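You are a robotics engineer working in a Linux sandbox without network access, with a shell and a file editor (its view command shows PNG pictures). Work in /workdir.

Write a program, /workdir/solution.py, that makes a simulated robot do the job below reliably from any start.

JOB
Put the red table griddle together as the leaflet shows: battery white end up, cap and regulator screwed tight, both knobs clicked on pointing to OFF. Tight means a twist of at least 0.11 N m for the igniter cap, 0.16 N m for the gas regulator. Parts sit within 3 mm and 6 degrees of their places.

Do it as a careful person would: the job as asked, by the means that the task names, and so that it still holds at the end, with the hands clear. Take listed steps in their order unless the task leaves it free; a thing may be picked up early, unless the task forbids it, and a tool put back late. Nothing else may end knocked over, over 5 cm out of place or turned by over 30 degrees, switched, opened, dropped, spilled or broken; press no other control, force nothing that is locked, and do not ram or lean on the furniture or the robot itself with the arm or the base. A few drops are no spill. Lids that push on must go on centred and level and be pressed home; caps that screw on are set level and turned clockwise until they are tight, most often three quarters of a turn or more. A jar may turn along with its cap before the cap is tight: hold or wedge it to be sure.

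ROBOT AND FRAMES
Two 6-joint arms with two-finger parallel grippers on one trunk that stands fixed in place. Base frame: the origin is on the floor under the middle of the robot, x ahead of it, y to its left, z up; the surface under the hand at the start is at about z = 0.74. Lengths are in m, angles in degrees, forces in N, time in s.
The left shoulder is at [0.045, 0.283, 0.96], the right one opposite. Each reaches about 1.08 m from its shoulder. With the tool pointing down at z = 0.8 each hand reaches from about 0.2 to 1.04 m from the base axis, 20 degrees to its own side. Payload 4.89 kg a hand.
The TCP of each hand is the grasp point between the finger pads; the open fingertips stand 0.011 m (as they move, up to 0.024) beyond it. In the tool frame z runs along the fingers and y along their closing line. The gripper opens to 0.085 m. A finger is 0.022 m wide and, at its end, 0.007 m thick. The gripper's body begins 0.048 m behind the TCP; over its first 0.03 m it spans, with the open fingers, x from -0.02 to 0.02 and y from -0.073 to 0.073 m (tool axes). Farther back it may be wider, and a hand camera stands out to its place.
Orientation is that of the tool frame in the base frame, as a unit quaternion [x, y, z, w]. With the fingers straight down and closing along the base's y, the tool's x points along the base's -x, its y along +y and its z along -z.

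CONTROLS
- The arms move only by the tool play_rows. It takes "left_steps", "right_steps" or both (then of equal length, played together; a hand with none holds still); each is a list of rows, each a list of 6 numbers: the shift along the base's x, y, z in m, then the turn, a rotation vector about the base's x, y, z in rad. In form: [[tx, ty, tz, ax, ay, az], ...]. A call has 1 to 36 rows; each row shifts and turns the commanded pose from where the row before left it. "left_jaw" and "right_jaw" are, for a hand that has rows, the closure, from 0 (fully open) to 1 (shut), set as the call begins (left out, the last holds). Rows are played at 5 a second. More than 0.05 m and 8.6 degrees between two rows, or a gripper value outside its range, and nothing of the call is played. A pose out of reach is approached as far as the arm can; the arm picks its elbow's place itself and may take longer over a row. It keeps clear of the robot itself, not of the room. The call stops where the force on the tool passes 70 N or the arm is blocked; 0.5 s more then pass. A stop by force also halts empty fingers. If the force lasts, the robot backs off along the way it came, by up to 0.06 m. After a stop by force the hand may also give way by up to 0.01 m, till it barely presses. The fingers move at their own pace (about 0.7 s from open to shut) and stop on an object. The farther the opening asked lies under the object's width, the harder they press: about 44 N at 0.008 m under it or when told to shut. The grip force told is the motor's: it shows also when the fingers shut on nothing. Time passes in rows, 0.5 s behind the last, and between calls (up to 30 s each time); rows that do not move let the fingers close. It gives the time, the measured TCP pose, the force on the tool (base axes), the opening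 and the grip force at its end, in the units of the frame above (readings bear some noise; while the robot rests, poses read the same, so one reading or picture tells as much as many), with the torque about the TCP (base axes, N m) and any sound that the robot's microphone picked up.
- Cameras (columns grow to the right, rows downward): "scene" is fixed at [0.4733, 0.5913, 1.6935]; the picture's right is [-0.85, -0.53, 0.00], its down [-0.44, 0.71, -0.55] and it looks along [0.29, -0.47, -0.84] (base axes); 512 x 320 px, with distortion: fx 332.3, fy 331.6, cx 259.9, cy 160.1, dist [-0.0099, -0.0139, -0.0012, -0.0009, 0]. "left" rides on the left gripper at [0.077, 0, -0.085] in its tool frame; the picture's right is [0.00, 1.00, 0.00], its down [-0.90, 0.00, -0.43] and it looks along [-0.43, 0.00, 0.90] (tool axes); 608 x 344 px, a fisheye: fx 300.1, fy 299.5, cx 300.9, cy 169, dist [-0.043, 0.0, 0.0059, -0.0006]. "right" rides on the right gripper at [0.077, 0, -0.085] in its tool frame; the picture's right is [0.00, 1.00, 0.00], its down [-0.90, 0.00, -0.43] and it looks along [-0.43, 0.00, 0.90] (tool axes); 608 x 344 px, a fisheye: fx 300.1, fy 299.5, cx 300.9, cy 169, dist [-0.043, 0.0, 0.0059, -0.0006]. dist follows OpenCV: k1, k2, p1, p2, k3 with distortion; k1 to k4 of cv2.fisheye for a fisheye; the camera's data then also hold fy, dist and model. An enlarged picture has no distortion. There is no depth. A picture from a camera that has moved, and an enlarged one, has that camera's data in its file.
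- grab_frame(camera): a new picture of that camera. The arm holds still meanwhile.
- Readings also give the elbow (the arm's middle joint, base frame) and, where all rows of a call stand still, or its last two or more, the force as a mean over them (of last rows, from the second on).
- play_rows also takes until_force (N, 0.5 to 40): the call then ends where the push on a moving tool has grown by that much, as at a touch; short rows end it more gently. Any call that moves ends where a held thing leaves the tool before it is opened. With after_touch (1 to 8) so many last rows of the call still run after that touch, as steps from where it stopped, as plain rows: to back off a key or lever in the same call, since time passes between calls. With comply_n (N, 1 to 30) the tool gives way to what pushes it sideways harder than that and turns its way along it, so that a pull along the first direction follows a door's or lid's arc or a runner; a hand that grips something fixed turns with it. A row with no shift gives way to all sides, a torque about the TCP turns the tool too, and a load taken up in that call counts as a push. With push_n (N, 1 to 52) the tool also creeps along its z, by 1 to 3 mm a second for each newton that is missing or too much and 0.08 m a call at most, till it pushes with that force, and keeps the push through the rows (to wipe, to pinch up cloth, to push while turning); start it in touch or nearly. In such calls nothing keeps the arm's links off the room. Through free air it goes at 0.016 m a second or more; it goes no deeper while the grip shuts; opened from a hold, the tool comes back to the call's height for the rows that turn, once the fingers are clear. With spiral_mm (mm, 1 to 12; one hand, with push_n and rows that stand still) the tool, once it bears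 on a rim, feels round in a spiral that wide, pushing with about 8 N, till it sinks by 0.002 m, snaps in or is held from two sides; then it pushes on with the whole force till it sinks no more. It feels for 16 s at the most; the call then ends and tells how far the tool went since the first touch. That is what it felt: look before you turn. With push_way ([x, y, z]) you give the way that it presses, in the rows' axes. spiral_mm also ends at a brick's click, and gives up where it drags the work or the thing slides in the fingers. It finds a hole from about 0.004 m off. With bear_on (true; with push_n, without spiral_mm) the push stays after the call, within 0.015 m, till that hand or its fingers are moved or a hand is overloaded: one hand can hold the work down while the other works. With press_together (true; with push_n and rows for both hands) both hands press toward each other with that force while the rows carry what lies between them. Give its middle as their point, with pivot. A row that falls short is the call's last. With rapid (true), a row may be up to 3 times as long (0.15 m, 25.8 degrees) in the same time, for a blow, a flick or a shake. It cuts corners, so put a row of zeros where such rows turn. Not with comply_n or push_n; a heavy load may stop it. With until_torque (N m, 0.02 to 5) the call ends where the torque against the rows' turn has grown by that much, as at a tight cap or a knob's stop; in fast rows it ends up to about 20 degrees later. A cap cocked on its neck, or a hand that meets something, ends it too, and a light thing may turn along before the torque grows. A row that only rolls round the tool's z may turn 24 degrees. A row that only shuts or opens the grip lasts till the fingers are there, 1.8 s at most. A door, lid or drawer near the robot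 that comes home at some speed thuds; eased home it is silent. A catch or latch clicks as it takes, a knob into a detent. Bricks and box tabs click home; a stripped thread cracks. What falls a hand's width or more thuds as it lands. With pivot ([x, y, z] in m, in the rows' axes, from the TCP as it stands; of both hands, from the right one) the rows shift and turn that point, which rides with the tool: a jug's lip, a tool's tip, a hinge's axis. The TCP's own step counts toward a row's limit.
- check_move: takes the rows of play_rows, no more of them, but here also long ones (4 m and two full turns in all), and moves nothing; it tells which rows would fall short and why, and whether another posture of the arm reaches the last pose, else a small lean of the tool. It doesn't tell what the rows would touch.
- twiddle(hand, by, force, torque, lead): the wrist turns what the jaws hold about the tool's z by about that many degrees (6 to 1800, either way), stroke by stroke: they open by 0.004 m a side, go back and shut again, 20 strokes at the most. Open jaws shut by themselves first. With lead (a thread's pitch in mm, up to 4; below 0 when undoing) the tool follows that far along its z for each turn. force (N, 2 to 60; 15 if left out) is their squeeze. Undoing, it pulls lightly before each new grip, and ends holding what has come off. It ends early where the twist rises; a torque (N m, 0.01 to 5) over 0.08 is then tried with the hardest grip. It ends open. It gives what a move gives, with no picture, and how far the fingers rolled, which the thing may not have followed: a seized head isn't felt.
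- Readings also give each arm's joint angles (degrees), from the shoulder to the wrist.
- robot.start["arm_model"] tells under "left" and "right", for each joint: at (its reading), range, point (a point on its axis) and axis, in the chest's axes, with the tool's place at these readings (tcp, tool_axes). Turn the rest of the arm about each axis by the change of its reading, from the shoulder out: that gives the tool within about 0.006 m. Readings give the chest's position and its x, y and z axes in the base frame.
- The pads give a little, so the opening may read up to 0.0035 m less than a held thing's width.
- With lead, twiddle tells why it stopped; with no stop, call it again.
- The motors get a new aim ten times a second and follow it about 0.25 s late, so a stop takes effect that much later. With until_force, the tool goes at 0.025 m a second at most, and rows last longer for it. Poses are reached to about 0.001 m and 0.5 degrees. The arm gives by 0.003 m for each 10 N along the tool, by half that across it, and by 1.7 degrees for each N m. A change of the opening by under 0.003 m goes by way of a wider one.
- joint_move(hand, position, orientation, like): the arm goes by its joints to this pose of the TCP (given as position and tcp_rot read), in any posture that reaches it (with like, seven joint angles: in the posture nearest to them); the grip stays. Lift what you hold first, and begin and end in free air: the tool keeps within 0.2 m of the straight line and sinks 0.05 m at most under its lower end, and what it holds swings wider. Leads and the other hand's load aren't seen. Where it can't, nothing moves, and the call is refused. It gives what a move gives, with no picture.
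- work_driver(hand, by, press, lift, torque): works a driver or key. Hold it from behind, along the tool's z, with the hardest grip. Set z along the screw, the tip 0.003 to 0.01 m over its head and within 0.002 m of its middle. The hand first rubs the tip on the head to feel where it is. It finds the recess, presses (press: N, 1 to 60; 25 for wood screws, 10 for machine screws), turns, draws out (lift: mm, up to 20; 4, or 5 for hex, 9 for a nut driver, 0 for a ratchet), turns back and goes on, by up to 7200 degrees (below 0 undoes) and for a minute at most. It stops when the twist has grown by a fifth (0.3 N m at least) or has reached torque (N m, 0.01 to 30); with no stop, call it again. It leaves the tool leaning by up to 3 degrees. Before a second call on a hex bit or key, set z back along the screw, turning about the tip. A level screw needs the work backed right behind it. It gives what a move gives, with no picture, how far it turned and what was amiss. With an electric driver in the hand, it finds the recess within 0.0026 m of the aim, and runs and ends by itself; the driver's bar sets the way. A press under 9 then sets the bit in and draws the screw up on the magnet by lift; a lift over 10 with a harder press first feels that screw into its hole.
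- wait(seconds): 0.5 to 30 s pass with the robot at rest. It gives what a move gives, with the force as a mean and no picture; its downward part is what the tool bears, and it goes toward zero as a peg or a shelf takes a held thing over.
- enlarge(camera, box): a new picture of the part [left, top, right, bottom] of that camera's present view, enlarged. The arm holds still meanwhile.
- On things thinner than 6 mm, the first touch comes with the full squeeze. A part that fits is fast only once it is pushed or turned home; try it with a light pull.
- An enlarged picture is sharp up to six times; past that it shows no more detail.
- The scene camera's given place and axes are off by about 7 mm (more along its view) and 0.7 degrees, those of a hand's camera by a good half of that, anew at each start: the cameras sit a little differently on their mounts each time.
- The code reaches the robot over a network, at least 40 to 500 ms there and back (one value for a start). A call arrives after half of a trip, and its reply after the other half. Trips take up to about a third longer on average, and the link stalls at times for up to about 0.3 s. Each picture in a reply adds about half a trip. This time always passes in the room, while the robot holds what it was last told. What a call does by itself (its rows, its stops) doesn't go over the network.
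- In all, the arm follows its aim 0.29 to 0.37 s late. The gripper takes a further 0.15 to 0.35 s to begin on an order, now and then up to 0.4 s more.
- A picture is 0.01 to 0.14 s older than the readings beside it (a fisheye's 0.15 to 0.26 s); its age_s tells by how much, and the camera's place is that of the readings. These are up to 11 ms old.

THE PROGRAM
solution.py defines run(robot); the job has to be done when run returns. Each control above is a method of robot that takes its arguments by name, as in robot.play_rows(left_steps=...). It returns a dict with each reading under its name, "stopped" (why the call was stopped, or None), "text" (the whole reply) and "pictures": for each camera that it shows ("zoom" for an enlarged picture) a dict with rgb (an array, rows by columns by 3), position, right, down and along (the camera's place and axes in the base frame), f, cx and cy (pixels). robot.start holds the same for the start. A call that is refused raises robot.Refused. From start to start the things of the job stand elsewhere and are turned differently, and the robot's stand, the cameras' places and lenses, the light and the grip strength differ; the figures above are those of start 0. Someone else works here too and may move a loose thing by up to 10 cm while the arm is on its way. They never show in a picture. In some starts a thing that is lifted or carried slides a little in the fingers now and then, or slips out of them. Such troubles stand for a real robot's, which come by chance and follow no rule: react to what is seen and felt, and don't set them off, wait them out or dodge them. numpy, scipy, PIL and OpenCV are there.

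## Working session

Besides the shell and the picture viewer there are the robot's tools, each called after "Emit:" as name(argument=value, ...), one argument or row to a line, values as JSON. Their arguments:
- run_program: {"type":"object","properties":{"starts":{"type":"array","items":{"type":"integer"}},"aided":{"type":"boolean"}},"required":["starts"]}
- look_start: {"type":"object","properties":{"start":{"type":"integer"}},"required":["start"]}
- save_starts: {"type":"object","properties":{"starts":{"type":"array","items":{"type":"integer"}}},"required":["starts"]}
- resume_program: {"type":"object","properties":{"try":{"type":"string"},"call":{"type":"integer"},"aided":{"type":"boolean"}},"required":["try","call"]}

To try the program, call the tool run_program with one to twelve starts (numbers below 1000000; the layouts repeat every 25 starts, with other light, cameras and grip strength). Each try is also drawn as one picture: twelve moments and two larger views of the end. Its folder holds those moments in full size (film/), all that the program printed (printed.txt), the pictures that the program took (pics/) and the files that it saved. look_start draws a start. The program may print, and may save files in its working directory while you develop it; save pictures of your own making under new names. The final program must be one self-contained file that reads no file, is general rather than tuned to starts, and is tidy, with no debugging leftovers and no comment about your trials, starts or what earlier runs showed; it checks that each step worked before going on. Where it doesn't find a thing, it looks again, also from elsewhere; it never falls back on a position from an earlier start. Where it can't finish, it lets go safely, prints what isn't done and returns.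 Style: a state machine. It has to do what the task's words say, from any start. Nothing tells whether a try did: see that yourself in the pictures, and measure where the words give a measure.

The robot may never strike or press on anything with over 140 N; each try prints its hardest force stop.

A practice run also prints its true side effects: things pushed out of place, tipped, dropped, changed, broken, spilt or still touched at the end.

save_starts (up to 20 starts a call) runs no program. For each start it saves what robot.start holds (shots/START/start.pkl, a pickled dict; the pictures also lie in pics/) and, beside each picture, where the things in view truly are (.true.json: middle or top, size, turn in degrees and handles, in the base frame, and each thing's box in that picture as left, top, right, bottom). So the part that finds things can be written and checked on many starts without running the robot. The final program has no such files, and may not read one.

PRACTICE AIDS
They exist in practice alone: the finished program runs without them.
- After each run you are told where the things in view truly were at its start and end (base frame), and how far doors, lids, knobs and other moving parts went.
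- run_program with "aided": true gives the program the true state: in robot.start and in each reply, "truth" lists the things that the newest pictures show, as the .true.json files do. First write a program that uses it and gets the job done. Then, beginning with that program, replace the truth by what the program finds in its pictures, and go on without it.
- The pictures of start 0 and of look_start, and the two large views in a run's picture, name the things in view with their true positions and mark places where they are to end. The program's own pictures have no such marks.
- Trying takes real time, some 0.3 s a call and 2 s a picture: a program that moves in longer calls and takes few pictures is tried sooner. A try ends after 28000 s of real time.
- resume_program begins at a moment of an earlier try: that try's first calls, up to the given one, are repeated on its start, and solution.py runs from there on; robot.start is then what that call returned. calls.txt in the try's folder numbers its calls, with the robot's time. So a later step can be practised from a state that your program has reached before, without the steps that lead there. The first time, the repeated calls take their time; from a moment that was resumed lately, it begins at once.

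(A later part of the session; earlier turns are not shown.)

```bash
cd /workdir/dev; cat src/d_hand.py src/f_plans.py
```

```text
# ---------------------------------------------------------------- the arms

WIDE_BOX, NEAR_BOX = [131, 2, 471, 342], [186, 110, 416, 340]
STILL = [0.0] * 6
UP = np.array([0.0, 0, 1])


class Trouble(Exception):
    """A step did not work."""


def heading(tool):
    """The turn of the closing line about the upright."""
    return np.degrees(np.arctan2(-tool[..., 0, 1], tool[..., 1, 1]))


def raised(pose, height):
    return shift(z=height) @ pose


def withdrawn(tool, height):
    """The tool raised along the faces of its pads."""
    way = UP - tool[2, 1] * tool[:3, 1]
    return shift(*way * height / way[2]) @ tool


def between(start, end, share):
    """A pose on the way; the heading never passes the wrist's end stop."""
    first, last = (turn(z=-heading(pose)) @ pose for pose in (start, end))
    pose = (turn(z=heading(start) + share * (heading(end) - heading(start)))
            @ turn(*share * rotvec(last @ inv(first))) @ first)
    pose[:3, 3] = start[:3, 3] + share * (end[:3, 3] - start[:3, 3])
    return pose


def rows_between(start, end, step):
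    swing = sum(norm(rotvec(between(start, end, share + 0.25) @ inv(between(start, end, share))))
                for share in (0, 0.25, 0.5, 0.75))
    count = int(max(norm(end[:3, 3] - start[:3, 3]) / step, swing / min(7, 0.3 * step))) + 1
    poses = [between(start, end, share) for share in np.linspace(0, 1, count + 1)]
    return [np.r_[(b - a)[:3, 3] / 1000, np.radians(rotvec(b @ inv(a)))].tolist() for a, b in zip(poses, poses[1:])]


def in_step(rows, arm):
    """The rows for a point that lies at arm from the TCP and moves with the tool."""
    for row in rows:
        swung = moved(turn(*np.degrees(row[3:])), arm)
        yield np.r_[row[:3] + (swung - arm) / 1000, row[3:]]
        arm = swung


class Hand:
    """One arm with its gripper and camera. Its pose is the reading, corrected by the last picture's place."""

    def __init__(self, robot, side, sounds):
        self.robot, self.side, self.sounds = robot, side, sounds
        self.sign = 1 if side == 'left' else -1
        axes = np.array(robot.start['chest axes']).T
        self.shoulder = 1000 * (axes @ robot.start['arm_model'][side]['point'][0] + robot.start['chest position'])
        self.mount, self.tint, self.bias = CAMERA, None, np.eye(4)
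        self.partner = self.span = None     # the other hand and its pose on this one, while both carry one thing
        self.read(robot.start)
        self.home = shift(620, 400 * self.sign, TABLE_TOP + 300) @ DOWN

    def read(self, reply):
        self.reading = np.eye(4)
        self.reading[:3, :3] = Rotation.from_quat(reply[self.side + '_tcp_rot']).as_matrix()
        self.reading[:3, 3] = 1000 * np.array(reply[self.side + '_position'])
        self.opening = 1000 * reply[self.side + '_gripper_width']
        self.stopped, self.text = reply['stopped'] or '', reply['text']
        if self.partner:
            self.partner.read(reply)

    def call(self, control, **options):
        """Runs a control, and notes the snap of a knob that clicks on and the pop of one that comes loose."""
        reply = control(**options)
        self.sounds += re.findall('snap|pop', ' '.join(re.findall('heard: .*', reply['text'])))
        return reply

    @property
    def pose(self):
        return self.bias @ self.reading

    def reaches(self, tools):
        """Whether the arm gets to these poses without stretching out or meeting the wrist's end stop."""
        wrist = tools[..., :3, 3] - 242 * tools[..., :3, 2] - self.shoulder
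        out = np.maximum(norm(wrist[..., :2], axis=-1), 134)
        pan = np.arctan2(wrist[..., 1], wrist[..., 0]) + self.sign * np.arcsin(133.7 / out)
        ahead = np.stack([np.cos(pan), np.sin(pan), 0 * pan], -1)
        wrist = wrist - 100 * unit(np.cross(tools[..., :3, 2], np.cross(UP, ahead)))
        roll = np.maximum(np.abs(heading(tools) - np.degrees(pan)), np.abs(heading(tools)))
        return (out > 330) & (np.hypot((wrist * ahead).sum(-1), wrist[..., 2]) < 808) & (roll < 160)

    def drawn_in(self, tool):
        """The pose, moved toward the shoulder as far as the reach needs."""
        inward = unit((self.shoulder - tool[:3, 3]) * [1, 1, 0])
        return next(filter(self.reaches, (shift(*way * inward) @ tool for way in range(0, 60, 3))), tool)

    def gaze(self, point, yaw):
        """The pose from which the camera looks at a point, leaning outward no more than the reach needs; or None."""
        tool = shift(*point) @ turn(z=yaw) @ DOWN @ shift(-45, 0, -160)
        outward = np.cross(unit((point - self.shoulder) * [1, 1, 0]), UP)
        leaning = (about(point, np.r_[0, 0, 0, lean * outward]) @ tool for lean in range(0, 31, 5))
        return next((pose for pose in leaning if self.reaches(pose)), None)

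    def pair(self, partner):
        self.partner, self.span = partner, partner and inv(self.pose) @ partner.pose

    def play(self, rows, opening=None, catch_up=STILL, **options):
        """Plays rows. A partner keeps in step, and adds catch_up to each of its own."""
        if opening is not None:
            options[self.side + '_jaw'] = float(np.clip(1 - opening / 85, 0, 1))
        for part in np.array_split(rows, (len(rows) + 35) // 36):
            options[self.side + '_steps'] = part.tolist()
            if self.partner:
                alongside = in_step(part, (self.partner.pose - self.pose)[:3, 3])
                options[self.partner.side + '_steps'] = np.add(list(alongside), catch_up).tolist()
            self.read(self.call(self.robot.play_rows, **options))
            if self.stopped:
                break

    def move(self, *poses, step=45.0, **options):
        """Goes through the poses, halting at each; tells whether it got to the end."""
        rows = []
        for start, end in zip((self.pose,) + poses, poses):
            rows += [STILL] * bool(rows) + rows_between(start, end, step)
        self.play(rows, catch_up=np.r_[self.ways_left(self.pose)[-1] / 1000 / len(rows), 0, 0, 0], **options)
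        return not self.stopped

    def ways_left(self, pose):
        """The shifts that this hand and its partner lack, for this one to be at a pose."""
        ways = [pose - self.pose] + ([pose @ self.span - self.partner.pose] if self.partner else [])
        return np.array(ways)[:, :3, 3]

    def height_over(self, pose):
        return -self.ways_left(pose)[:, 2].min()

    def go(self, *poses, **options):
        allowed = 8 if self.move(*poses, **options) else 3
        if norm((self.pose - poses[-1])[:3, 3]) > allowed:
            raise Trouble(f'the {self.side} hand fell short: {self.stopped or "out of reach"}')

    def settle(self, pose, within):
        """Makes up for the arm's scatter."""
        for _ in range(4):
            ways = self.ways_left(pose)
            if norm(ways[:, :2], axis=1).max() < within and np.abs(ways[:, 2]).max() < 1.5:
                break
            self.go(pose)

    def feel_round(self):
        """Bears down on what is held and moves it in a small spiral, so that it finds its way in."""
        if self.partner:
            spiral = np.array([moved(turn(z=30 * i), (0.4 + 0.06 * i, 0, 0)) * (0 < i < 35) for i in range(36)])
            self.play(np.c_[np.diff(spiral, axis=0) / 1000, np.zeros((35, 3))], push_n=4, push_way=[0, 0, -1])
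        else:
            self.play([STILL] * 4, push_n=8, spiral_mm=3, push_way=[0, 0, -1])

    def set_jaws(self, opening):
        self.play([STILL], opening)

    def holds(self, width):
        return 'left the tool' not in self.stopped and all(
            abs(hand.opening - width) < min(3.5, 0.65 * width) for hand in (self, self.partner or self))

    def screw(self, by, **options):
        """Turns what lies between the fingers; gives how far they rolled."""
        self.read(self.call(self.robot.twiddle, hand=self.side, by=by, **options))
        return abs(float(re.search(r'fingers rolled: (\S+)', self.text)[1]))

    def picture(self, box):
        return self.call(self.robot.enlarge, camera=self.side, box=box)['pictures']['zoom']

    def look(self):
        view = View(self.picture(WIDE_BOX), self.mount, self.tint)
        self.tint, self.bias = view.tint, view.tool @ inv(self.reading)
        return view.among([(hand_shape(self.opening, False), view.tool, 0.7)])


# ---------------------------------------------------------------- choosing a hold

CARRY_HEIGHT = TABLE_TOP + 100
MEETING = np.array([700, 0, TABLE_TOP + 200])
Purpose = enum.Enum('Purpose', 'SEAT STAGE PASS BRACE SLIDE')


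@dataclass
class Stance:
    """A hand holding the part at one of its poses."""
    hand: Hand
    hold: Hold
    pose: np.ndarray
    cost: float = 0.0
    spare: float = 20.0     # how much wider than the part the jaws may be

    @property
    def tool(self):
        return self.pose @ self.hold.tool


@dataclass
class Plan:
    purpose: Purpose
    pick: Stance
    put: Stance
    then: 'Plan' = None     # how the other hand goes on

    @property
    def cost(self):
        return self.pick.cost + self.put.cost + (self.then.cost if self.then else 0)


def stances(hand, hold, poses, lean=47, slope=32, lift=True):
    """Those of the part's poses at which a hand reaches it with this hold, the least awkward first."""
    tools = poses @ hold.tool
    leans, slopes = np.degrees([np.arccos(np.clip(-tools[:, 2, 2], -1, 1)), np.arcsin(np.abs(tools[:, 2, 1]).clip(0, 1))])
    good = (leans < lean + 1) & (slopes < slope)
    if not good.any():
        return []
    tops = tools.copy()
    tops[:, 2, 3] += np.maximum(CARRY_HEIGHT - poses[:, 2, 3], 30) if lift else 50
    good &= hand.reaches(tools) & hand.reaches(tops)
    costs = leans / 16 + slopes / 8 + np.abs(heading(tools) + 15 * hand.sign) / 60
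    return [Stance(hand, hold, poses[i], costs[i]) for i in np.argsort(costs) if good[i]]


def handy(hand, kind, pose):
    """Whether a hand reaches a part at a pose with a plain hold and little lean."""
    lean, poses = 0 if kind.lead else min(15, kind.lean / 1.5), pose @ np.array(kind.same)
    return any(stances(hand, hold, poses, lean, 3) for hold in kind.plain_holds)


def meeting(giver, first, second):
    """The part's pose between the arms at which two tools on it lean alike, each toward its own side."""
    up, left = -unit(first[:3, 2] + second[:3, 2]), giver.sign * unit(second[:3, 2] - first[:3, 2])
    pose = shift(*MEETING)
    pose[:3, :3] = [np.cross(left, up), left, up]
    return pose @ shift(*-(first + second)[:3, 3] / 2)


class Planner:
    """Finds the next move for a part that lies at a pose."""

    def __init__(self, world, hands, part, pose, lift=True):
        self.world, self.hands, self.part, self.kind, self.pose, self.lift = world, hands, part, part.kind, pose, lift
        poses = pose @ np.array(self.kind.same)
        picks = (stances(hand, hold, poses, slope=48, lift=lift) for hand in hands for hold in self.kind.holds)
        self.picks = [options for options in picks if options]
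        for stance in itertools.chain(*self.picks):
            stance.cost += stance.hold.cost + 2 * (stance.hand.sign * (pose[1, 3] - 40) < 0)
        self.pick = lru_cache(None)(lambda index: self.clearest(self.picks[index], (20, 14, 9, 6)))

    def clearest(self, options, spares, fits=lambda pose: True):
        """The best of the stances in which the hand is clear of everything, or None."""
        best = None
        for stance in options:
            hold = stance.hold
            if best and best.cost <= stance.cost:
                break
            if self.world.gap(hand_shape(hold.width, False), stance.tool, self.part) < 0.8 or not fits(stance.pose):
                continue
            for spare in (10, 7) if hold.flat else spares:
                shape, cost = hand_shape(hold.width + spare), stance.cost + max(spares[0] - spare, 0) / 8
                if (not best or cost < best.cost) and shape.lowest(stance.tool) > TABLE_TOP + 0.8:
                    gap = min(self.world.gaps(shape, stance.tool, [self.part], 5))
                    if gap > 0.8 and (not best or cost + (5 - gap) / 2 < best.cost):
                        best = replace(stance, cost=cost + (5 - gap) / 2, spare=spare)
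        return best

    def move(self, purpose, goals, lean=47, fits=lambda pose: True):
        """The best way for one hand to take the part to one of the poses goals(hold), or None."""
        options, best, least = [], None, np.inf
        for index, (first, *_) in enumerate(self.picks):
            poses = np.reshape(goals(first.hold), (-1, 4, 4))
            puts = stances(first.hand, first.hold, poses, lean, lift=self.lift)
            if puts:
                options.append((first.cost + puts[0].cost, index, puts))
        for bound, index, puts in sorted(options):
            pick = bound < least and self.pick(index)
            put = pick and pick.cost + puts[0].cost < least and self.clearest(puts, (9,), fits)
            if put and pick.cost + put.cost < least:
                best, least = Plan(purpose, pick, put), pick.cost + put.cost
        return best

    def seats(self):
        return raised(self.world.seat(self.part), self.kind.rest) @ np.array(self.kind.same)

    def seat(self):
        seats = self.seats()
        return self.move(Purpose.SEAT, lambda hold: seats, self.kind.lean)

    def seat_together(self):
        """The right hand and then the left take a heavy part on opposite sides of its middle."""
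        planners = {hand.side: Planner(self.world, [hand], self.part, self.pose) for hand in self.hands}
        plans, seats = [], self.seats()
        for x, y, z in {hold.point for hold in self.kind.holds if hold.point[1] > 0}:
            lead = planners['left'].move(Purpose.SEAT, lambda hold: seats if hold.point == (x, y, z) else [])
            brace = planners['right'].move(Purpose.BRACE, lambda hold: seats if hold.point == (-x, -y, z) else [])
            if lead and brace:
                plans.append(replace(brace, then=lead))
        return min(plans, key=attrgetter('cost'), default=None)

    def stage(self, upright, go_on):
        """A move to a free spot on the table from which go_on finds the way."""
        for spot in self.world.free_spots(self.part):
            turns = shift(*spot, TABLE_TOP) @ np.array(ROUND)[:, None]
            plan = self.move(Purpose.STAGE, lambda hold: turns @ self.kind.rests(hold, upright),
                             fits=lambda pose: self.world.room(self.part, pose) > 12)
            if plan and go_on(Planner(self.world, self.hands, self.part, plan.put.pose)):
                return plan
        return None

    def hand_over(self):
        """A way in which one hand picks up a long part and the other takes it over and seats it."""
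        plans = []
        for giver, taker in itertools.permutations(self.hands) if self.part.shape.radius > 60 else ():
            order = sorted((options[0].cost, index) for index, options in enumerate(self.picks)
                           if options[0].hand is giver)
            picks = itertools.islice(filter(None, (self.pick(index) for _, index in order)), 12)
            puts = filter(None, (stances(taker, hold, self.seats(), self.kind.lean) for hold in self.kind.holds))
            puts = sorted(puts, key=lambda options: options[0].cost + options[0].hold.cost)
            puts = list(itertools.islice(filter(None, (self.clearest(options, (9,)) for options in puts)), 24))
            for pick, put, same in itertools.product(picks, puts, self.kind.same):
                first, second = pick.hold.tool, same @ put.hold.tool
                if 40 < angle(first[:3, 2], second[:3, 2]) < 125:
                    pose = meeting(giver, first, second)
                    give, take = Stance(giver, pick.hold, pose), Stance(taker, put.hold, pose @ same)
                    if giver.reaches(give.tool) and taker.reaches(take.tool):
                        plans.append(Plan(Purpose.PASS, pick, give, Plan(Purpose.SEAT, take, put)))
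        plans.sort(key=lambda plan: plan.pick.cost + plan.then.put.cost + plan.then.put.hold.cost)
        return next((plan for plan in plans if self.apart(plan.put, plan.then.pick)), None)

    @staticmethod
    def apart(give, take):
        first, second = (hand_shape(stance.hold.width + stance.spare) for stance in (give, take))
        return all(clearance(first, give.tool, second, take.tool @ shift(z=-back), 10) > 7 for back in (0, 20, 40))

    def short_way(self):
        return self.seat() or self.stage(True, Planner.seat) or self.hand_over()

    def any_way(self):
        if self.kind.heavy:
            return self.seat_together()
        return self.short_way() or self.stage(False, Planner.short_way)
```

```bash
cd /workdir/dev; cat src/e_things.py
```

```text
# ---------------------------------------------------------------- the parts and their places

ROUND = [turn(z=yaw) for yaw in range(-180, 180, 15)]
HALF_TURNS = [turn(), turn(z=180)]
TILTS = (0, -8, 8, -15, 15, -23, 23, -32, 32, -45, 45)
ALL_TILTS = sorted({quarter + tilt for quarter in (-180, -90, 0, 90) for tilt in TILTS})


@dataclass(frozen=True, eq=False)
class Hold:
    """One way to pinch a part."""
    point: tuple        # where the part is pinched
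    tool: np.ndarray    # the tool's pose in the part's frame
    frame: np.ndarray   # a turn in the part's frame that brings y onto the closing line
    width: float
    cost: float
    flat: bool          # the part is so thin that the fingertips must touch what it lies on


def pinches(points, width, depths, frames=(turn(),), tilts=TILTS, cost=0.0):
    """Holds from above in each frame, tilted about the closing line. The fingertips go a depth past a point."""
    holds = []
    for (rank, depth), tilt in itertools.product(enumerate(depths), tilts):
        slant = np.radians(abs((tilt + 45) % 90 - 45))
        tool = DOWN @ turn(y=tilt) @ shift(z=(depth - 11 * np.sin(slant)) / np.cos(slant) - fingertip(width))
        holds += [Hold(point, shift(*point) @ frame @ tool, frame, width, cost + rank + place / 3, depth == 0)
                  for (place, point), frame in itertools.product(enumerate(points), frames)]
    return holds


@dataclass(frozen=True, eq=False)
class Kind:
    name: str
    shape: Shape
    holds: list = ()
    same: list = (turn(),)      # the motions that leave the thing as it is
    round: bool = False         # its outline is the same all round its z
    lean: float = 45.0          # how far the hand may lean at the seat
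    entry: float = 0.0          # how far over its seat the part may first touch
    rest: float = 0.0           # how far over its seat it comes to bear
    slop: float = 2.0           # how much higher than that it may be let go
    heavy: bool = False         # it takes both hands
    clicks: bool = False        # it is fast only once it has clicked on
    lead: float = 0.0           # the pitch of its thread
    twist: float = 0.0          # the twist that it is tightened with, in N m

    def steady(self, turns):
        """Those of the turns in which the thing stays put, as poses on the spot at the origin."""
        corners = [moved(pose, self.shape.corners) for pose in turns]
        return np.reshape([shift(*-moved(pose, self.shape.centre)[:2], -points[:, 2].min()) @ pose
                           for pose, points in zip(turns, corners)
                           if np.ptp(points[:, 2]) < 4 * np.ptp(points, axis=0).min()], (-1, 4, 4))

    def rests(self, hold, upright):
        """How the thing can be put down, upright or else on its side, with the closing line of a hold level."""
        turns = [turn(y=tilt) @ inv(hold.frame) for tilt in (-90, 0, 90, 180)]
        return self.steady([turn()] if upright else [pose for pose in turns if abs(pose[2, 2]) < 0.01])

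    @cached_property
    def faces(self):
        """The different ways in which the thing can lie level."""
        turns = [turn(), turn(x=180), turn(y=90), turn(y=-90), turn(x=90), turn(x=-90)]
        return self.steady([pose for i, pose in enumerate(turns) if not any(
            np.allclose(pose[2, :3], (other @ same)[2, :3])
            for other in turns[:i] for same in (ROUND if self.round else self.same))])

    @cached_property
    def plain_holds(self):
        """The first choice of holds, from above and with a level closing line; the straightest first."""
        holds = [hold for hold in self.holds if hold.cost == 0 and hold.tool[2, 2] < -0.9 and abs(hold.tool[2, 1]) < 0.05]
        return sorted(holds, key=lambda hold: hold.tool[2, 2])


def guard_kind(name, length):
    places = (0, -25, 25, -45, 45)
    holds = (pinches([(0, y, 46) for y in places], 3, [6.5], [turn(z=90)])
             + pinches([(0, y, 26) for y in places], 52, [5], [turn(y=90) @ turn(z=90)], cost=2)
             + pinches([(0, y, 26) for y in places], 52, [0], [turn(y=90) @ turn(z=90)], [0], cost=3))
    same = [half @ flip for half in HALF_TURNS for flip in (turn(), shift(z=52) @ DOWN)]
    return Kind(name, guard_shape(length), holds, same, lean=15, entry=26, slop=8)


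BODY = Kind('body', body_shape(), pinches([(-88.5, 0, 62)], 3, [8], [turn(z=90), turn(z=-90)], [0]))
BLOCK = Kind('guard block', BLOCK_SHAPE)
HOLDER = Kind('battery holder', HOLDER_SHAPE)
BURNER = Kind('burner tube', BURNER_SHAPE,
              pinches([(0, 0, 9), (-25, 0, 9), (25, 0, 9)], 18, [6.8, 4.5],
                      [turn(x=roll) @ half for roll in [-5, 5, *range(-180, 180, 10)] for half in HALF_TURNS]),
              entry=9.5)
BATTERY = Kind('battery', BATTERY_SHAPE,
               pinches([(0, 0, 41), (0, 0, 25)], 14, [9, 5.5], tilts=ALL_TILTS)
               + pinches([(0, 0, 25), (-7, 0, 25), (7, 0, 25)], 50, [5.5], [turn(x=90), turn(x=-90)], cost=4),
               ROUND, round=True, entry=42, rest=13)
CAP = Kind('igniter cap', CAP_SHAPE, pinches([(0, 0, 10)], 28, [6, 3], tilts=ALL_TILTS),
           ROUND, round=True, entry=18, rest=4.5, lead=2, twist=0.22)
REGULATOR = Kind('gas regulator', REGULATOR_SHAPE, pinches([(0, 0, 28)], 36, [8, 4], tilts=ALL_TILTS),
                 ROUND, round=True, entry=12, rest=7, lead=1.5, twist=0.3)
KNOB = Kind('knob', KNOB_SHAPE, pinches([(0, 0, 10)], 36, [6.5], ROUND, ALL_TILTS),
            round=True, lean=15, entry=12, clicks=True)
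LONG_GUARD, SHORT_GUARD = guard_kind('long guard', 180), guard_kind('short guard', 120)
CUP = Kind('drip cup', CUP_SHAPE,
           pinches([(0, -24.4, 34), (6, -24.4, 34)], 3, [8], [turn(x=2.5) @ half for half in HALF_TURNS])
           + pinches([(0, 0, 30), (0, 0, 20)], 51, [8], tilts=ALL_TILTS, cost=1)
           + pinches([(0, 0, 30), (0, 0, 20)], 45, [8], [turn(z=90)], ALL_TILTS, cost=1),
           HALF_TURNS, entry=13, slop=2.5)
PLATE = Kind('cooking plate', plate_shape(),
             pinches([(x, y, 29) for x in (0, -25, 25, -50, 50) for y in (136.3, -136.3)], 3.6, [8], HALF_TURNS)
             + pinches([(88.1, 0, 29)], 3.6, [8], [turn(z=90), turn(z=-90)]),
             entry=14, slop=6, heavy=True)


class Thing:
    """A thing that lies by itself, or one that rides on a base: a holder, the body or a hand."""

    def __init__(self, kind, seat=None, base=None, local=None):
        self.kind, self.shape, self.seat = kind, kind.shape, seat
        self.base, self.local = base, local
        self.home, self.done, self.attempts, self.rolled = None, False, 0, 0.0

    @property
    def pose(self):
        if self.base is None:
            return self.local
        return None if self.base.pose is None else self.base.pose @ self.local

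    @property
    def centre(self):
        return moved(self.pose, self.shape.centre)

    @property
    def fallen(self):
        return self.pose[2, 2] < 0.999 or self.pose[2, 3] > TABLE_TOP + 4

    def put(self, pose, base=None):
        self.base, self.local = base, pose if base is None else inv(base.pose) @ pose

    def points(self):
        return moved(self.pose, self.shape.hull)


def leaflet(holder, block):
    """The parts in the leaflet's order, each with its seat on the body."""
    return [
        Thing(BURNER, shift(0, 60, 33.7)),
        Thing(BURNER, shift(0, -60, 33.7)),
        Thing(BATTERY, shift(-133, 110, 16), holder, shift(z=6)),
        Thing(CAP, shift(-133, 110, 48)),
        Thing(REGULATOR, shift(-133, -110, 50)),
        Thing(KNOB, shift(-133, 43, 48)),
        Thing(KNOB, shift(-133, -43, 48)),
        Thing(LONG_GUARD, shift(95.7, 35, 34), block, shift(40, 0, 6)),
        Thing(SHORT_GUARD, shift(0, -145.7, 34) @ turn(z=90), block, shift(0, 0, 6)),
        Thing(SHORT_GUARD, shift(0, 145.7, 34) @ turn(z=90), block, shift(-40, 0, 6)),
        Thing(CUP, shift(118, -102.1, 25)),
        Thing(PLATE, shift(z=68))]


# ---------------------------------------------------------------- where things are

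def cells(points, size):
    return np.round(points[:, :2] / size) @ [1, 1000]


def squared(kind, pose):
    """The same place of a round thing, spun so that its y is level."""
    return pose @ turn(z=np.degrees(np.arctan2(pose[2, 1], pose[2, 0]))) if kind.round else pose


def pointed(kind, pose, views):
    """A knob's pose turned to where its pointer is seen; any other pose as it is."""
    turns = [turned for view in views if kind is KNOB and (turned := pointer_turn(view, pose)) is not None]
    return pose @ turn(z=np.median(turns)) if turns else pose


def credible(merit, pose, expected):
    """A poor match counts only right where the thing was expected."""
    return merit > (FAINT if norm((pose - expected)[:3, 3]) < 3 else LIKELY)


def misfit(kind, pose, seat):
    """How far a part is from its seat, in mm and in degrees."""
    apart = norm(moved(pose, kind.shape.centre) - moved(seat, kind.shape.centre))
    if kind.same is ROUND:
        return apart, angle(pose[:3, 2], seat[:3, 2])
    return apart, min(norm(rotvec(inv(seat @ same) @ pose)) for same in kind.same)


class World:
    """Where the things are, as far as the pictures have shown. The views of a list are all of one hand."""

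    def __init__(self):
        self.body, self.block, self.holder = Thing(BODY), Thing(BLOCK), Thing(HOLDER)
        self.parts = leaflet(self.holder, self.block)
        self.plate, self.things = self.parts[-1], [self.body, self.block, self.holder] + self.parts
        self.table, self.clutter = np.zeros((0, 2), np.float32), np.zeros((0, 3))
        self.surveyed = False

    def riders(self, base):
        return [thing for thing in self.parts if thing.base is base]

    def known(self, *but):
        return [thing for thing in self.things if thing.pose is not None and thing not in but]

    def loose(self):
        """What lies by itself, the things that are easiest to tell first."""
        order = [BODY, PLATE, BLOCK, HOLDER, CAP, BATTERY, BURNER, KNOB, REGULATOR, CUP, LONG_GUARD, SHORT_GUARD]
        return sorted((thing for thing in self.things if thing.base is None), key=lambda thing: order.index(thing.kind))

    def seat(self, part):
        return self.body.pose @ part.seat

    def slots(self, kind):
        """The empty places on the holders and the body into which a part of a kind fits."""
        places = [(self.body, part.seat) for part in self.parts if part.kind is kind] + [
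            (part.base, part.local) for part in leaflet(self.holder, self.block) if part.kind is kind and part.base]
        poses = [base.pose @ local for base, local in places if base.pose is not None]
        return [pose for pose in poses if all(norm((thing.pose - pose)[:3, 3]) > 10 for thing in self.known()
                                              if thing.kind is kind)]

    def sits(self, part, pose):
        apart, askew = misfit(part.kind, pose, self.seat(part))
        return apart < 2.8 and askew < 5.5

    def gaps(self, shape, pose, but, within):
        return [within] + [clearance(shape, pose, thing.shape, thing.pose, within) for thing in self.known(*but)]

    def gap(self, shape, pose, *but, within=8.0):
        """The least gap from a shape to the table top and the things."""
        return min(shape.lowest(pose) - TABLE_TOP, *self.gaps(shape, pose, but, within))

    def room(self, thing, pose):
        """How far a thing that rests at a pose stays from the table's edge and the other things."""
        return min(depth_in(self.table, moved(pose, thing.shape.corners)).min(),
                   *self.gaps(thing.shape, pose, [thing, *self.riders(thing)], 20))

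    def top_along(self, start, end, radius, *but):
        """The height of the highest thing within radius of a level path."""
        points = np.vstack([np.zeros((0, 3))] + [thing.points() for thing in self.known(*but)])
        way, to = (end - start)[:2], points[:, :2] - start[:2]
        off = norm(to - np.clip(to @ way / (way @ way + 1e-9), 0, 1)[:, None] * way, axis=1)
        return points[off < radius, 2].max(initial=TABLE_TOP)

    def free_spots(self, part):
        """A few places on the table with room all round, those that are roomy and near both arms first."""
        spots = grid(np.arange(640, 900, 15), np.arange(-400, 600, 15), [TABLE_TOP + 15])
        room = np.min([depth_in(self.table, spots), norm(spots[:, None] - self.clutter, axis=2).min(1, initial=120)]
                      + [thing.shape.distance(thing.pose, spots, 120) for thing in self.known(part)], 0)
        chosen = []
        for spot in spots[room > 45][np.argsort((norm(spots[:, :2] - [660, 0], axis=1) - 2.5 * room)[room > 45])]:
            if all(norm(spot - other) > 60 for other in chosen):
                chosen.append(spot)
        return [spot[:2] for spot in chosen[:6]]

    def add_table(self, view):
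        self.table = cv2.convexHull(np.vstack([self.table, np.float32(view.bare_points(True)[:, :2])]))[:, 0]

    def note_clutter(self, views):
        """With all things known, what else hides the table has no part in the job."""
        views = self.sight(views)
        bare, hidden = (np.vstack([view.bare_points(table) for view in views]) for table in (True, False))
        _, first = np.unique(cells(hidden, 15), return_index=True)
        hidden = hidden[first[~np.isin(cells(hidden[first], 15), cells(bare, 15))]]
        gaps = np.min([thing.shape.distance(thing.pose, hidden, 40) for thing in self.known()], 0)
        self.clutter, self.surveyed = hidden[gaps >= 40], True

    def on_table(self, points):
        return (depth_in(self.table, points) > 0) & ~np.isin(cells(points, 15), cells(self.clutter, 15))

    def sight(self, views, *but):
        return [view.among([(thing.shape, thing.pose, 1.0) for thing in self.known(*but)]) for view in views]

    def outlook(self, thing, views):
        """What to look for, a holder together with what it holds, and the views with all else as a backdrop."""
        riders = [] if thing is self.body else self.riders(thing)
        solids = [solid.placed(rider.local) for rider in riders for solid in rider.shape.solids]
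        return Shape(thing.shape.solids + solids, 3) if riders else thing.shape, self.sight(views, thing, *riders)

    def shows(self, views, thing):
        """Whether the views would show enough of a thing that is where it is thought to be."""
        match = Match(*self.outlook(thing, views), RESTING)
        return match.tally(thing.pose[None], 0)[1, 0, 0] > match.due

    def confirm(self, thing, views, spread=RESTING):
        """Looks for a thing right where it is thought to be. One that rides on another can only lean on its foot."""
        match = Match(*self.outlook(thing, views), spread)
        if spread is RIDING:
            return match.near(thing.pose, 0, [turn(*lean) for lean in grid(steps(6, 1), steps(6, 1))])
        return match.near(thing.pose, SURE)

    def confirm_held(self, part, views):
        """Looks for a part in the fingers, between which it may have slid down."""
        match = Match(*self.outlook(part, views), PINCHED, part.base.pose[:3, :3])
        pose = aligned_by_end(views[0], part.shape, part.pose) if part.kind in (LONG_GUARD, SHORT_GUARD) else part.pose
        return match.near(pose, LIKELY + 0.05, [shift(*-slide * pose[2, :3]) for slide in range(15)])

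    def seeds(self, kind, shape, views, tumbled):
        """Poses strewn over the places that show the shape's colours and that no known thing explains."""
        count, points = 24000 if tumbled else 9000, np.vstack([view.odd_points(shape) for view in views])
        points = points[self.on_table(points) & (tumbled | (points[:, 2] < TABLE_TOP + 1))]
        if not len(points):
            return None
        _, cell, crowd = np.unique(cells(points, shape.radius + 10), return_inverse=True, return_counts=True)
        weight = np.minimum(1, 100 / crowd[cell])
        points = points[RANDOM.choice(len(points), count, p=weight / weight.sum())]
        poses = np.array([turn(z=yaw) for yaw in range(0, 360, 2)])[RANDOM.integers(0, 180, count)]
        if tumbled:
            lots = np.array_split(poses @ RANDOM.choice(kind.faces, count), 3)
            poses = np.vstack([jiggled(shape, lot, size, TUMBLED, np.eye(3)) for lot, size in zip(lots, (0, 6, 16))])
            points[:, 2] += RANDOM.choice([0, 0, 10, 25], count) * RANDOM.random(count)
        under = (RANDOM.choice(shape.hull, count) - shape.centre) * np.sqrt(RANDOM.random((count, 1)))
        poses = centred(shape, poses[:, :3, :3], points - (poses[:, :3, :3] @ under[..., None])[..., 0])
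        poses[:, 2, 3] += points[:, 2] - shape.lowest(poses)
        return poses

    def hunt(self, thing, views, tumbled):
        """Looks for a thing, upright on the table or lying anyhow: all over the views, or round its pose if it has one."""
        shape, views = self.outlook(thing, views)
        views = [view.for_hunting(self.on_table) for view in views]
        if thing.pose is None:
            seeds, count = self.seeds(thing.kind, shape, views, tumbled), 80 if tumbled else 40
        else:
            seeds, count = jiggled(shape, np.repeat(thing.pose[None], 2000, 0), 5, TUMBLED, np.eye(3)), 15
        if seeds is None:
            return 0.0, None
        match = Match(shape, views, TUMBLED if tumbled else RESTING)
        finds = match.search(seeds, max(5, shape.radius / 6), count, partial(self.vacant, thing))
        if tumbled:
            finds += self.level_finds(thing, best_of(finds)[1], views)
        return best_of((merit * self.possible(thing, pose), pose) for merit, pose in finds)

    def vacant(self, thing, poses):
        """Whether the middle of a thing at each pose is over the table and clear of the known things."""
        middles, inner = poses[:, :3] @ np.r_[thing.shape.centre, 1], np.ptp(thing.shape.corners, axis=0).min() / 2
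        vacant = self.on_table(middles)
        for other in self.known(thing, *self.riders(thing)):
            least = 5 if other.shape.colours == thing.shape.colours else min(inner, 9) - 4
            vacant &= other.shape.distance(other.pose, middles, 6) > least
        return vacant

    def possible(self, thing, pose):
        """Whether a thing at a pose is borne by something and not inside anything."""
        return self.vacant(thing, pose[None])[0] and abs(self.gap(thing.shape, pose, thing, *self.riders(thing))) < 6

    def level_under(self, point, *but):
        """The height of what lies straight under a point."""
        depths = [thing.shape.cast(thing.pose, point, -UP[None])[0][0] for thing in self.known(*but)]
        return max([TABLE_TOP] + [point[2] - depth for depth in depths])

    def level_finds(self, thing, near, views):
        """Finds near a pose in which the thing lies level on what is under it; they count a little more."""
        shape, match, finds = thing.shape, Match(thing.shape, views, RESTING), []
        centre = moved(near, shape.centre)
        for face in thing.kind.faces:
            seeds = centred(shape, np.array([(turn(z=yaw) @ face)[:3, :3] for yaw in range(0, 360, 5)]), centre)
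            pose = raised(seeds[match.merits(seeds, 4).argmax()], 10)
            for _ in range(4):
                pose = raised(pose, -self.gap(shape, pose, thing, within=20))
            levels = [shape.lowest(pose), self.level_under(centre + 5 * UP, thing)]
            for level in levels[int(np.ptp(levels) < 1.5):]:
                seeds[:, 2, 3] += level - shape.lowest(seeds)
                tried = jiggled(shape, np.repeat(seeds, 15, 0), 4, RESTING, np.eye(3))
                finds += [(merit + 0.03, pose) for merit, pose in match.search(tried, 4, 8)]
        return finds

    def place(self, thing, pose):
        """Takes a find. Where something else has moved a thing, its home goes with it."""
        if thing.home is None:
            thing.home = pose
        elif thing.pose is not None and norm((pose - thing.pose)[:3, 3]) > 15:
            thing.home = pose @ inv(thing.pose) @ thing.home
        thing.put(squared(thing.kind, pose) if thing.kind.same is ROUND else pose)

    def seek(self, thing, groups):
        """The best find of a thing whose place is unknown. A part that was seen before may have fallen."""
        fallen, best = self.surveyed and thing.seat is not None, (0.0, None)
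        if len(thing.kind.steady([turn()])):
            best = best_of(self.hunt(thing, views, False) for views in groups)
        for slot in self.slots(thing.kind) * fallen:
            best = best_of([best] + [Match(*self.outlook(thing, views), RIDING).judge(slot) for views in groups])
        for enough in (0.93, SURE, SURE - 0.07) * fallen:
            if best[0] < enough:
                best = best_of([best] + [self.hunt(thing, views, True) for views in groups])
        return best

    def review(self, groups, least):
        """Forgets the loose things that are not where they were, and seeks all unknown ones; gives those still needed."""
        for thing in self.loose():
            showing = [views for views in groups if thing.pose is not None and self.shows(views, thing)]
            if showing:
                anew = partial(self.hunt, tumbled=True) if thing.fallen else self.confirm
                merit, pose = best_of(anew(thing, views) for views in showing)
                if merit > LIKELY or not thing.fallen and credible(merit, pose, thing.pose):
                    self.place(thing, pose)
                elif thing is not self.body or self.plate.pose is not None:     # a lost plate may lie on the body
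                    thing.put(None)
        for thing in self.loose():
            if thing.pose is None:
                merit, pose = self.seek(thing, groups)
                if merit > least:
                    self.place(thing, pose)
        return [thing for thing in self.loose()
                if thing.pose is None and (thing not in (self.block, self.holder) or self.riders(thing))]
```

```bash
cd /workdir/dev; sed -n 1,300p src/g_job.py
```

```text
# ---------------------------------------------------------------- the job

# Where the hands look from, as (side, x, y, heading): the first round always, the others while something is missing.
SURVEY_ROUNDS = [
    [('right', 840, -240, 0), ('right', 700, -220, 0), ('left', 840, 400, 0), ('left', 700, 420, 0), ('left', 720, 100, 0)],
    [('left', 850, 100, 0), ('left', 800, 280, 70), ('left', 800, 500, -70),
     ('right', 800, -100, -70), ('right', 820, -280, 70), ('right', 720, 20, 0)],
    [('right', 680, -300, -90), ('right', 680, -60, 90), ('left', 680, 180, -90), ('left', 680, 580, 90),
     ('left', 880, 580, 0)]]

State = enum.Enum('State', 'CALIBRATE SURVEY CHOOSE OVERVIEW APPROACH GRASP JOIN SLIDE CARRY AIM HAND_OVER SEAT '
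                           'CLICK RETRY RELEASE SCREW UNSCREW CHECK INSPECT RECOVER LOOK_AROUND PARK DONE')


class Job:
    """The state machine. Each state is a method that returns the next state or raises Trouble."""

    def __init__(self, robot):
        self.robot, self.world, self.sounds = robot, World(), []
        self.hands = {side: Hand(robot, side, self.sounds) for side in ('left', 'right')}
        self.hand = self.hands['right']
        self.helper = None      # the other hand, while it holds the part too
        self.part = None        # what is to be gripped
        self.sled = None        # what is to be slid along the table by that grip, if anything
        self.way = None         # how far that is to slide
        self.plan = None
        self.taken_from = None  # where the part lay
        self.focus = None       # where to look first after a trouble
        self.gazed = None       # the place that was looked at closely since anything was last moved
        self.looks = self.tries = self.troubles = 0
        self.doubts = True      # whether anything may have jolted the parts in their seats

    def run(self, state=State.CALIBRATE):
        while state is not State.DONE:
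            try:
                state = getattr(self, state.name.lower())()
            except Exception as trouble:    # whatever it was, the hands let go safely and look anew
                print(f'{state.name}: {trouble}')
                self.troubles, self.doubts = self.troubles + 1, True
                state = State.DONE if state is State.PARK else State.PARK if self.troubles > 20 else State.RECOVER
        left = [part.kind.name for part in self.world.parts if not part.done]
        print('Not done: ' + ', '.join(left) if left else 'The griddle is put together.')

    # ---- moving about

    def use(self, hand):
        """Clears the other hand away."""
        if hand is not self.hand:
            self.travel(self.hand.home)
            self.hand = hand

    def travel(self, target, opening=None):
        """Takes the hand, with what it holds, over all that is in the way."""
        hand, held = self.hand, self.world.riders(self.hand)
        start = hand.pose
        points = np.vstack([hand_shape(round(width)).hull for width in (hand.opening, opening or hand.opening)]
                           + [moved(part.local, part.shape.hull) for part in held])
        points = np.vstack([points @ between(start, target, share)[:3, :3].T for share in (0, 0.33, 0.67, 1)])
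        hang = -points[:, 2].min()
        radius = norm(points[points[:, 2] < 55 - hang, :2], axis=1).max()
        top = self.world.top_along(start[:3, 3], target[:3, 3], radius + 15, *held)
        height = hang + (top + 12 if held else max(top + 20, TABLE_TOP + 80))
        path = [hand.drawn_in(raised(pose, height - pose[2, 3])) for pose in (start, target) if pose[2, 3] < height - 3]
        if not held or target[2, 3] >= height - 3:
            path.append(target)
        hand.go(*path, step=25 if held else 45, opening=opening)

    def back_off(self):
        """Opens the fingers a little and rises clear of the table's things."""
        hand = self.hand
        hand.set_jaws(hand.opening + 10)
        hand.go(hand.drawn_in(withdrawn(hand.pose, max(25, TABLE_TOP + 130 - hand.pose[2, 3]))), step=15)

    def dismiss(self):
        """The helping hand, if there is one, lets go and clears away."""
        if self.helper:
            hand, self.hand, self.helper = self.hand, self.helper, None
            hand.partner = self.hand.partner = None
            try:
                self.back_off()
                self.travel(self.hand.home)
            finally:
                self.hand = hand

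    def feel_hold(self):
        if not self.hand.holds(self.plan.pick.hold.width):
            raise Trouble(f'the {self.part.kind.name} is not in the fingers as it should be')

    # ---- finding things

    def calibrate(self):
        for hand in self.hands.values():
            hand.set_jaws(51)
            for offset in (0, 60, 120):
                mount = camera_mount(hand.picture(NEAR_BOX), hand.opening)
                if mount is not None:
                    hand.mount = mount
                    break
                hand.go(shift(offset) @ hand.home)
            else:
                print(f'The {hand.side} camera does not make out its fingers.')
                return State.PARK
        return State.SURVEY

    def survey(self):
        """Finds everything that lies on the table."""
        world, views = self.world, {side: [] for side in self.hands}
        for viewpoints, least in zip(SURVEY_ROUNDS, (0.76, 0.7, LIKELY)):
            for side, x, y, yaw in viewpoints:
                self.use(self.hands[side])
                self.travel(shift(x, y, TABLE_TOP + 270) @ turn(z=yaw) @ DOWN, 85)
                views[side].append(self.hand.look())
                world.add_table(views[side][-1])
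            missing = world.review(views.values(), least)
            if not missing:
                if not world.surveyed:
                    world.note_clutter(views['left'] + views['right'])
                return State.CHOOSE
        print('Not found: ' + ', '.join(thing.kind.name for thing in missing))
        return State.PARK

    def gaze_at(self, point):
        """Views of a place on the table from up to three sides."""
        self.gazed = point = np.r_[point[:2], TABLE_TOP]
        yaws = np.array([100, 0, -100]) * (1 if heading(self.hand.pose) > 0 else -1) + (0, 25, -25)[self.troubles % 3]
        poses = {hand: [pose for yaw in yaws if (pose := hand.gaze(point, yaw)) is not None]
                 for hand in self.hands.values()}
        self.use(max(poses, key=lambda hand: (len(poses[hand]), hand.sign * (point[1] - 40) + 200 * (hand is self.hand))))
        views = []
        for pose in poses[self.hand]:
            self.travel(pose, 85)
            views.append(self.hand.look())
        return views

    def look_around(self):
        """Looks closely where something has gone wrong."""
        views = self.gaze_at(self.focus)
        return State.CHOOSE if views and not self.world.review([views], 0.7) else State.SURVEY

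    def refind(self, thing, views):
        """Measures a thing anew, after the one that it rides on."""
        base = thing.base
        if base:
            self.refind(base, views)
        merit, pose = self.world.confirm(thing, views, RIDING if base else RESTING)
        if not credible(merit, pose, thing.pose):
            self.focus = thing.centre
            if base:
                thing.put(None)
            raise Trouble(f'the {thing.kind.name} is not where it was')
        pose = pointed(thing.kind, pose, views)
        thing.put(pose, base) if base else self.world.place(thing, pose)

    # ---- deciding

    def pull_needed(self, sled, parts, place):
        """How far a thing has to come along its own axis till the parts' places on it are handy."""
        hands = [self.hands['left' if part.pose[1, 3] > 40 else 'right'] for part in parts]
        for pull in range(0, 130, 5):
            if all(handy(hand, part.kind, sled.pose @ shift(-pull) @ place(part)) for hand, part in zip(hands, parts)):
                return pull and pull + 5
        return 0

    def free_slide(self, sled, way):
        """As much of the way as a thing can slide without meeting another or the table's edge."""
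        free, least = np.zeros(3), min(3, self.world.room(sled, sled.pose) - 0.5)
        for share in np.linspace(0, 1, int(norm(way) / 8) + 2)[1:]:
            if self.world.room(sled, shift(*share * way) @ sled.pose) < least:
                break
            free = share * way
        return free

    def slides(self, todo):
        """The slides that are due before the next part, each as (what slides, what is gripped, the way)."""
        body, block, guards = self.world.body, self.world.block, self.world.riders(self.world.block)
        pulls = [self.pull_needed(body, [part], lambda part: shift(10) @ part.seat) for part in todo]
        if pulls[0]:
            yield body, body, -(max(pulls) + 4) * body.pose[:3, 0]
        if todo[0] in guards:
            back = (block.home - block.pose)[:3, 3] * [1, 1, 0]
            if len(guards) == 1 and norm(back) > 25:
                yield block, guards[0], back
            elif len(guards) > 1:
                yield block, guards[-1], -self.pull_needed(block, guards[:1], attrgetter('local')) * block.pose[:3, 0]

    def choose(self):
        """Takes the next part, or first slides the body or the guard block to where the arms reach it."""
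        world = self.world
        for part in world.parts:
            if part.kind.clicks and part.done and 'pop' in self.sounds:
                part.put(part.pose)
                part.done = False
        self.sounds.clear()
        todo = [part for part in world.parts if not part.done]
        if not todo or todo[0].attempts >= 14:
            return State.PARK
        part = todo[0]
        part.attempts += 1
        self.part, self.sled, self.looks, self.tries = part, None, 0, 0
        if part.base is world.body and part.kind.lead:
            return State.SCREW
        if part.kind.clicks and part.base is world.body:
            part.put(part.pose)
        elif not part.kind.clicks and not part.kind.lead and world.sits(part, part.pose):
            part.put(world.seat(part), world.body)
            return State.INSPECT
        if part.base is None and part.fallen and (self.gazed is None or norm((part.centre - self.gazed)[:2]) > 50):
            self.focus = part.centre
            return State.LOOK_AROUND
        for sled, handle, whole in self.slides(todo) if part.attempts < 5 else ():
            for way in np.outer((1, 0.75, 0.5), self.free_slide(sled, whole)):
                if norm(way) > 6 and self.slide_plan(handle, way):
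                    self.part, self.sled, self.way = handle, sled, way
                    return State.APPROACH
        return State.OVERVIEW if part.kind.heavy else State.APPROACH

    def body_views(self, ahead):
        """The left hand's views from high over the body, so far ahead of its middle."""
        self.use(self.hands['left'])
        views = []
        for y in (-70, 70):
            self.travel(self.hand.drawn_in(self.world.body.pose @ shift(ahead, y, 240) @ DOWN), 85)
            views.append(self.hand.look())
        return views

    def overview(self):
        """Before the plate covers them, measures the body and looks whether the parts that lie loose in it are there."""
        world, views = self.world, self.body_views(0)
        self.refind(world.body, views)
        for part in world.riders(world.body) if self.doubts else ():
            if not part.kind.clicks and not part.kind.lead and world.shows(views, part):
                merit, pose = world.confirm(part, views, RIDING)
                part.done = merit > FAINT and world.sits(part, pose)
        self.doubts = False
        return State.APPROACH if all(part.done for part in world.parts[:-1]) else State.CHOOSE

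    # ---- taking a part

    def planner(self, part, lift=True):
        return Planner(self.world, list(self.hands.values()), part, part.pose, lift)

    def slide_plan(self, handle, way):
        goals = shift(*way) @ handle.pose @ np.array(handle.kind.same)
        return self.planner(handle, lift=False).move(Purpose.SLIDE, lambda hold: goals, handle.kind.lean)

    def make_room(self):
        """Chooses the shortest slide of the plate or the body after which there is a way to take the part."""
        world, part = self.world, self.part
        sleds = [sled for sled in (world.plate, world.body) if sled.base is None and not sled.fallen
                 and (sled is part or clearance(sled.shape, sled.pose, part.shape, part.pose, 60) < 60)]
        for length, sled, yaw in itertools.product((25, 50, 90), sleds, range(0, 360, 45)):
            way, start = moved(turn(z=yaw), (length, 0, 0)), sled.pose
            if norm(self.free_slide(sled, way) - way) < 1 and self.slide_plan(sled, way):
                sled.put(shift(*way) @ start)
                helps = self.planner(part).any_way()
                sled.put(start)
                if helps:
                    self.part, self.sled, self.way, self.looks = sled, sled, way, 0
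                    return True
        return False

    def hover(self):
        tool = self.plan.pick.tool
        return withdrawn(tool, max(self.part.points()[:, 2].max() + 35, TABLE_TOP + 80) + 26 - tool[2, 3])

    def look_from_above(self, *heights):
        views = []
        for height in heights:
            self.travel(self.hand.drawn_in(raised(self.hover(), height)), 60)
            views.append(self.hand.look())
        self.looks += 1
        self.refind(self.part, views)

    def approach(self):
        """Hovers over the part and looks at it, until the plan made from that look starts right there."""
        part, self.focus = self.part, self.part.centre
        self.plan = self.slide_plan(part, self.way) if self.sled else self.planner(part).any_way()
        if self.plan is None and not self.sled and self.make_room():
            return State.APPROACH
        if self.plan is None or self.looks > 4:
            raise Trouble(f'no way to take the {part.kind.name}')
        self.use(self.plan.pick.hand)
        hover, here = self.hover(), self.hand.pose
        if self.looks and norm((hover - here)[:3, 3]) < 30 and norm(rotvec(hover @ inv(here))) < 35:
            return State.GRASP
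        self.look_from_above(0)
        return State.APPROACH

    def grasp(self):
        """Comes down round the part, makes sure that it is still there, and shuts the fingers."""
        hand, part, pick = self.hand, self.part, self.plan.pick
        tool = withdrawn(pick.tool, 3 * pick.hold.flat)
        hand.go(hand.drawn_in(withdrawn(tool, hand.pose[2, 3] - tool[2, 3])), opening=pick.hold.width + pick.spare)
        if not hand.move(tool, step=5, until_force=6) and hand.pose[2, 3] > tool[2, 3] + 3:
            raise Trouble(f'the fingers met something on their way to the {part.kind.name}')
        merit, pose = self.world.confirm(part, [hand.look()], RIDING if part.base else RESTING)
        unseen = merit < (FAINT / 2 if self.sled else FAINT) and part.attempts < 4
        if unseen or merit > LIKELY and norm((pose - part.pose)[:2, 3]) > 7:
```

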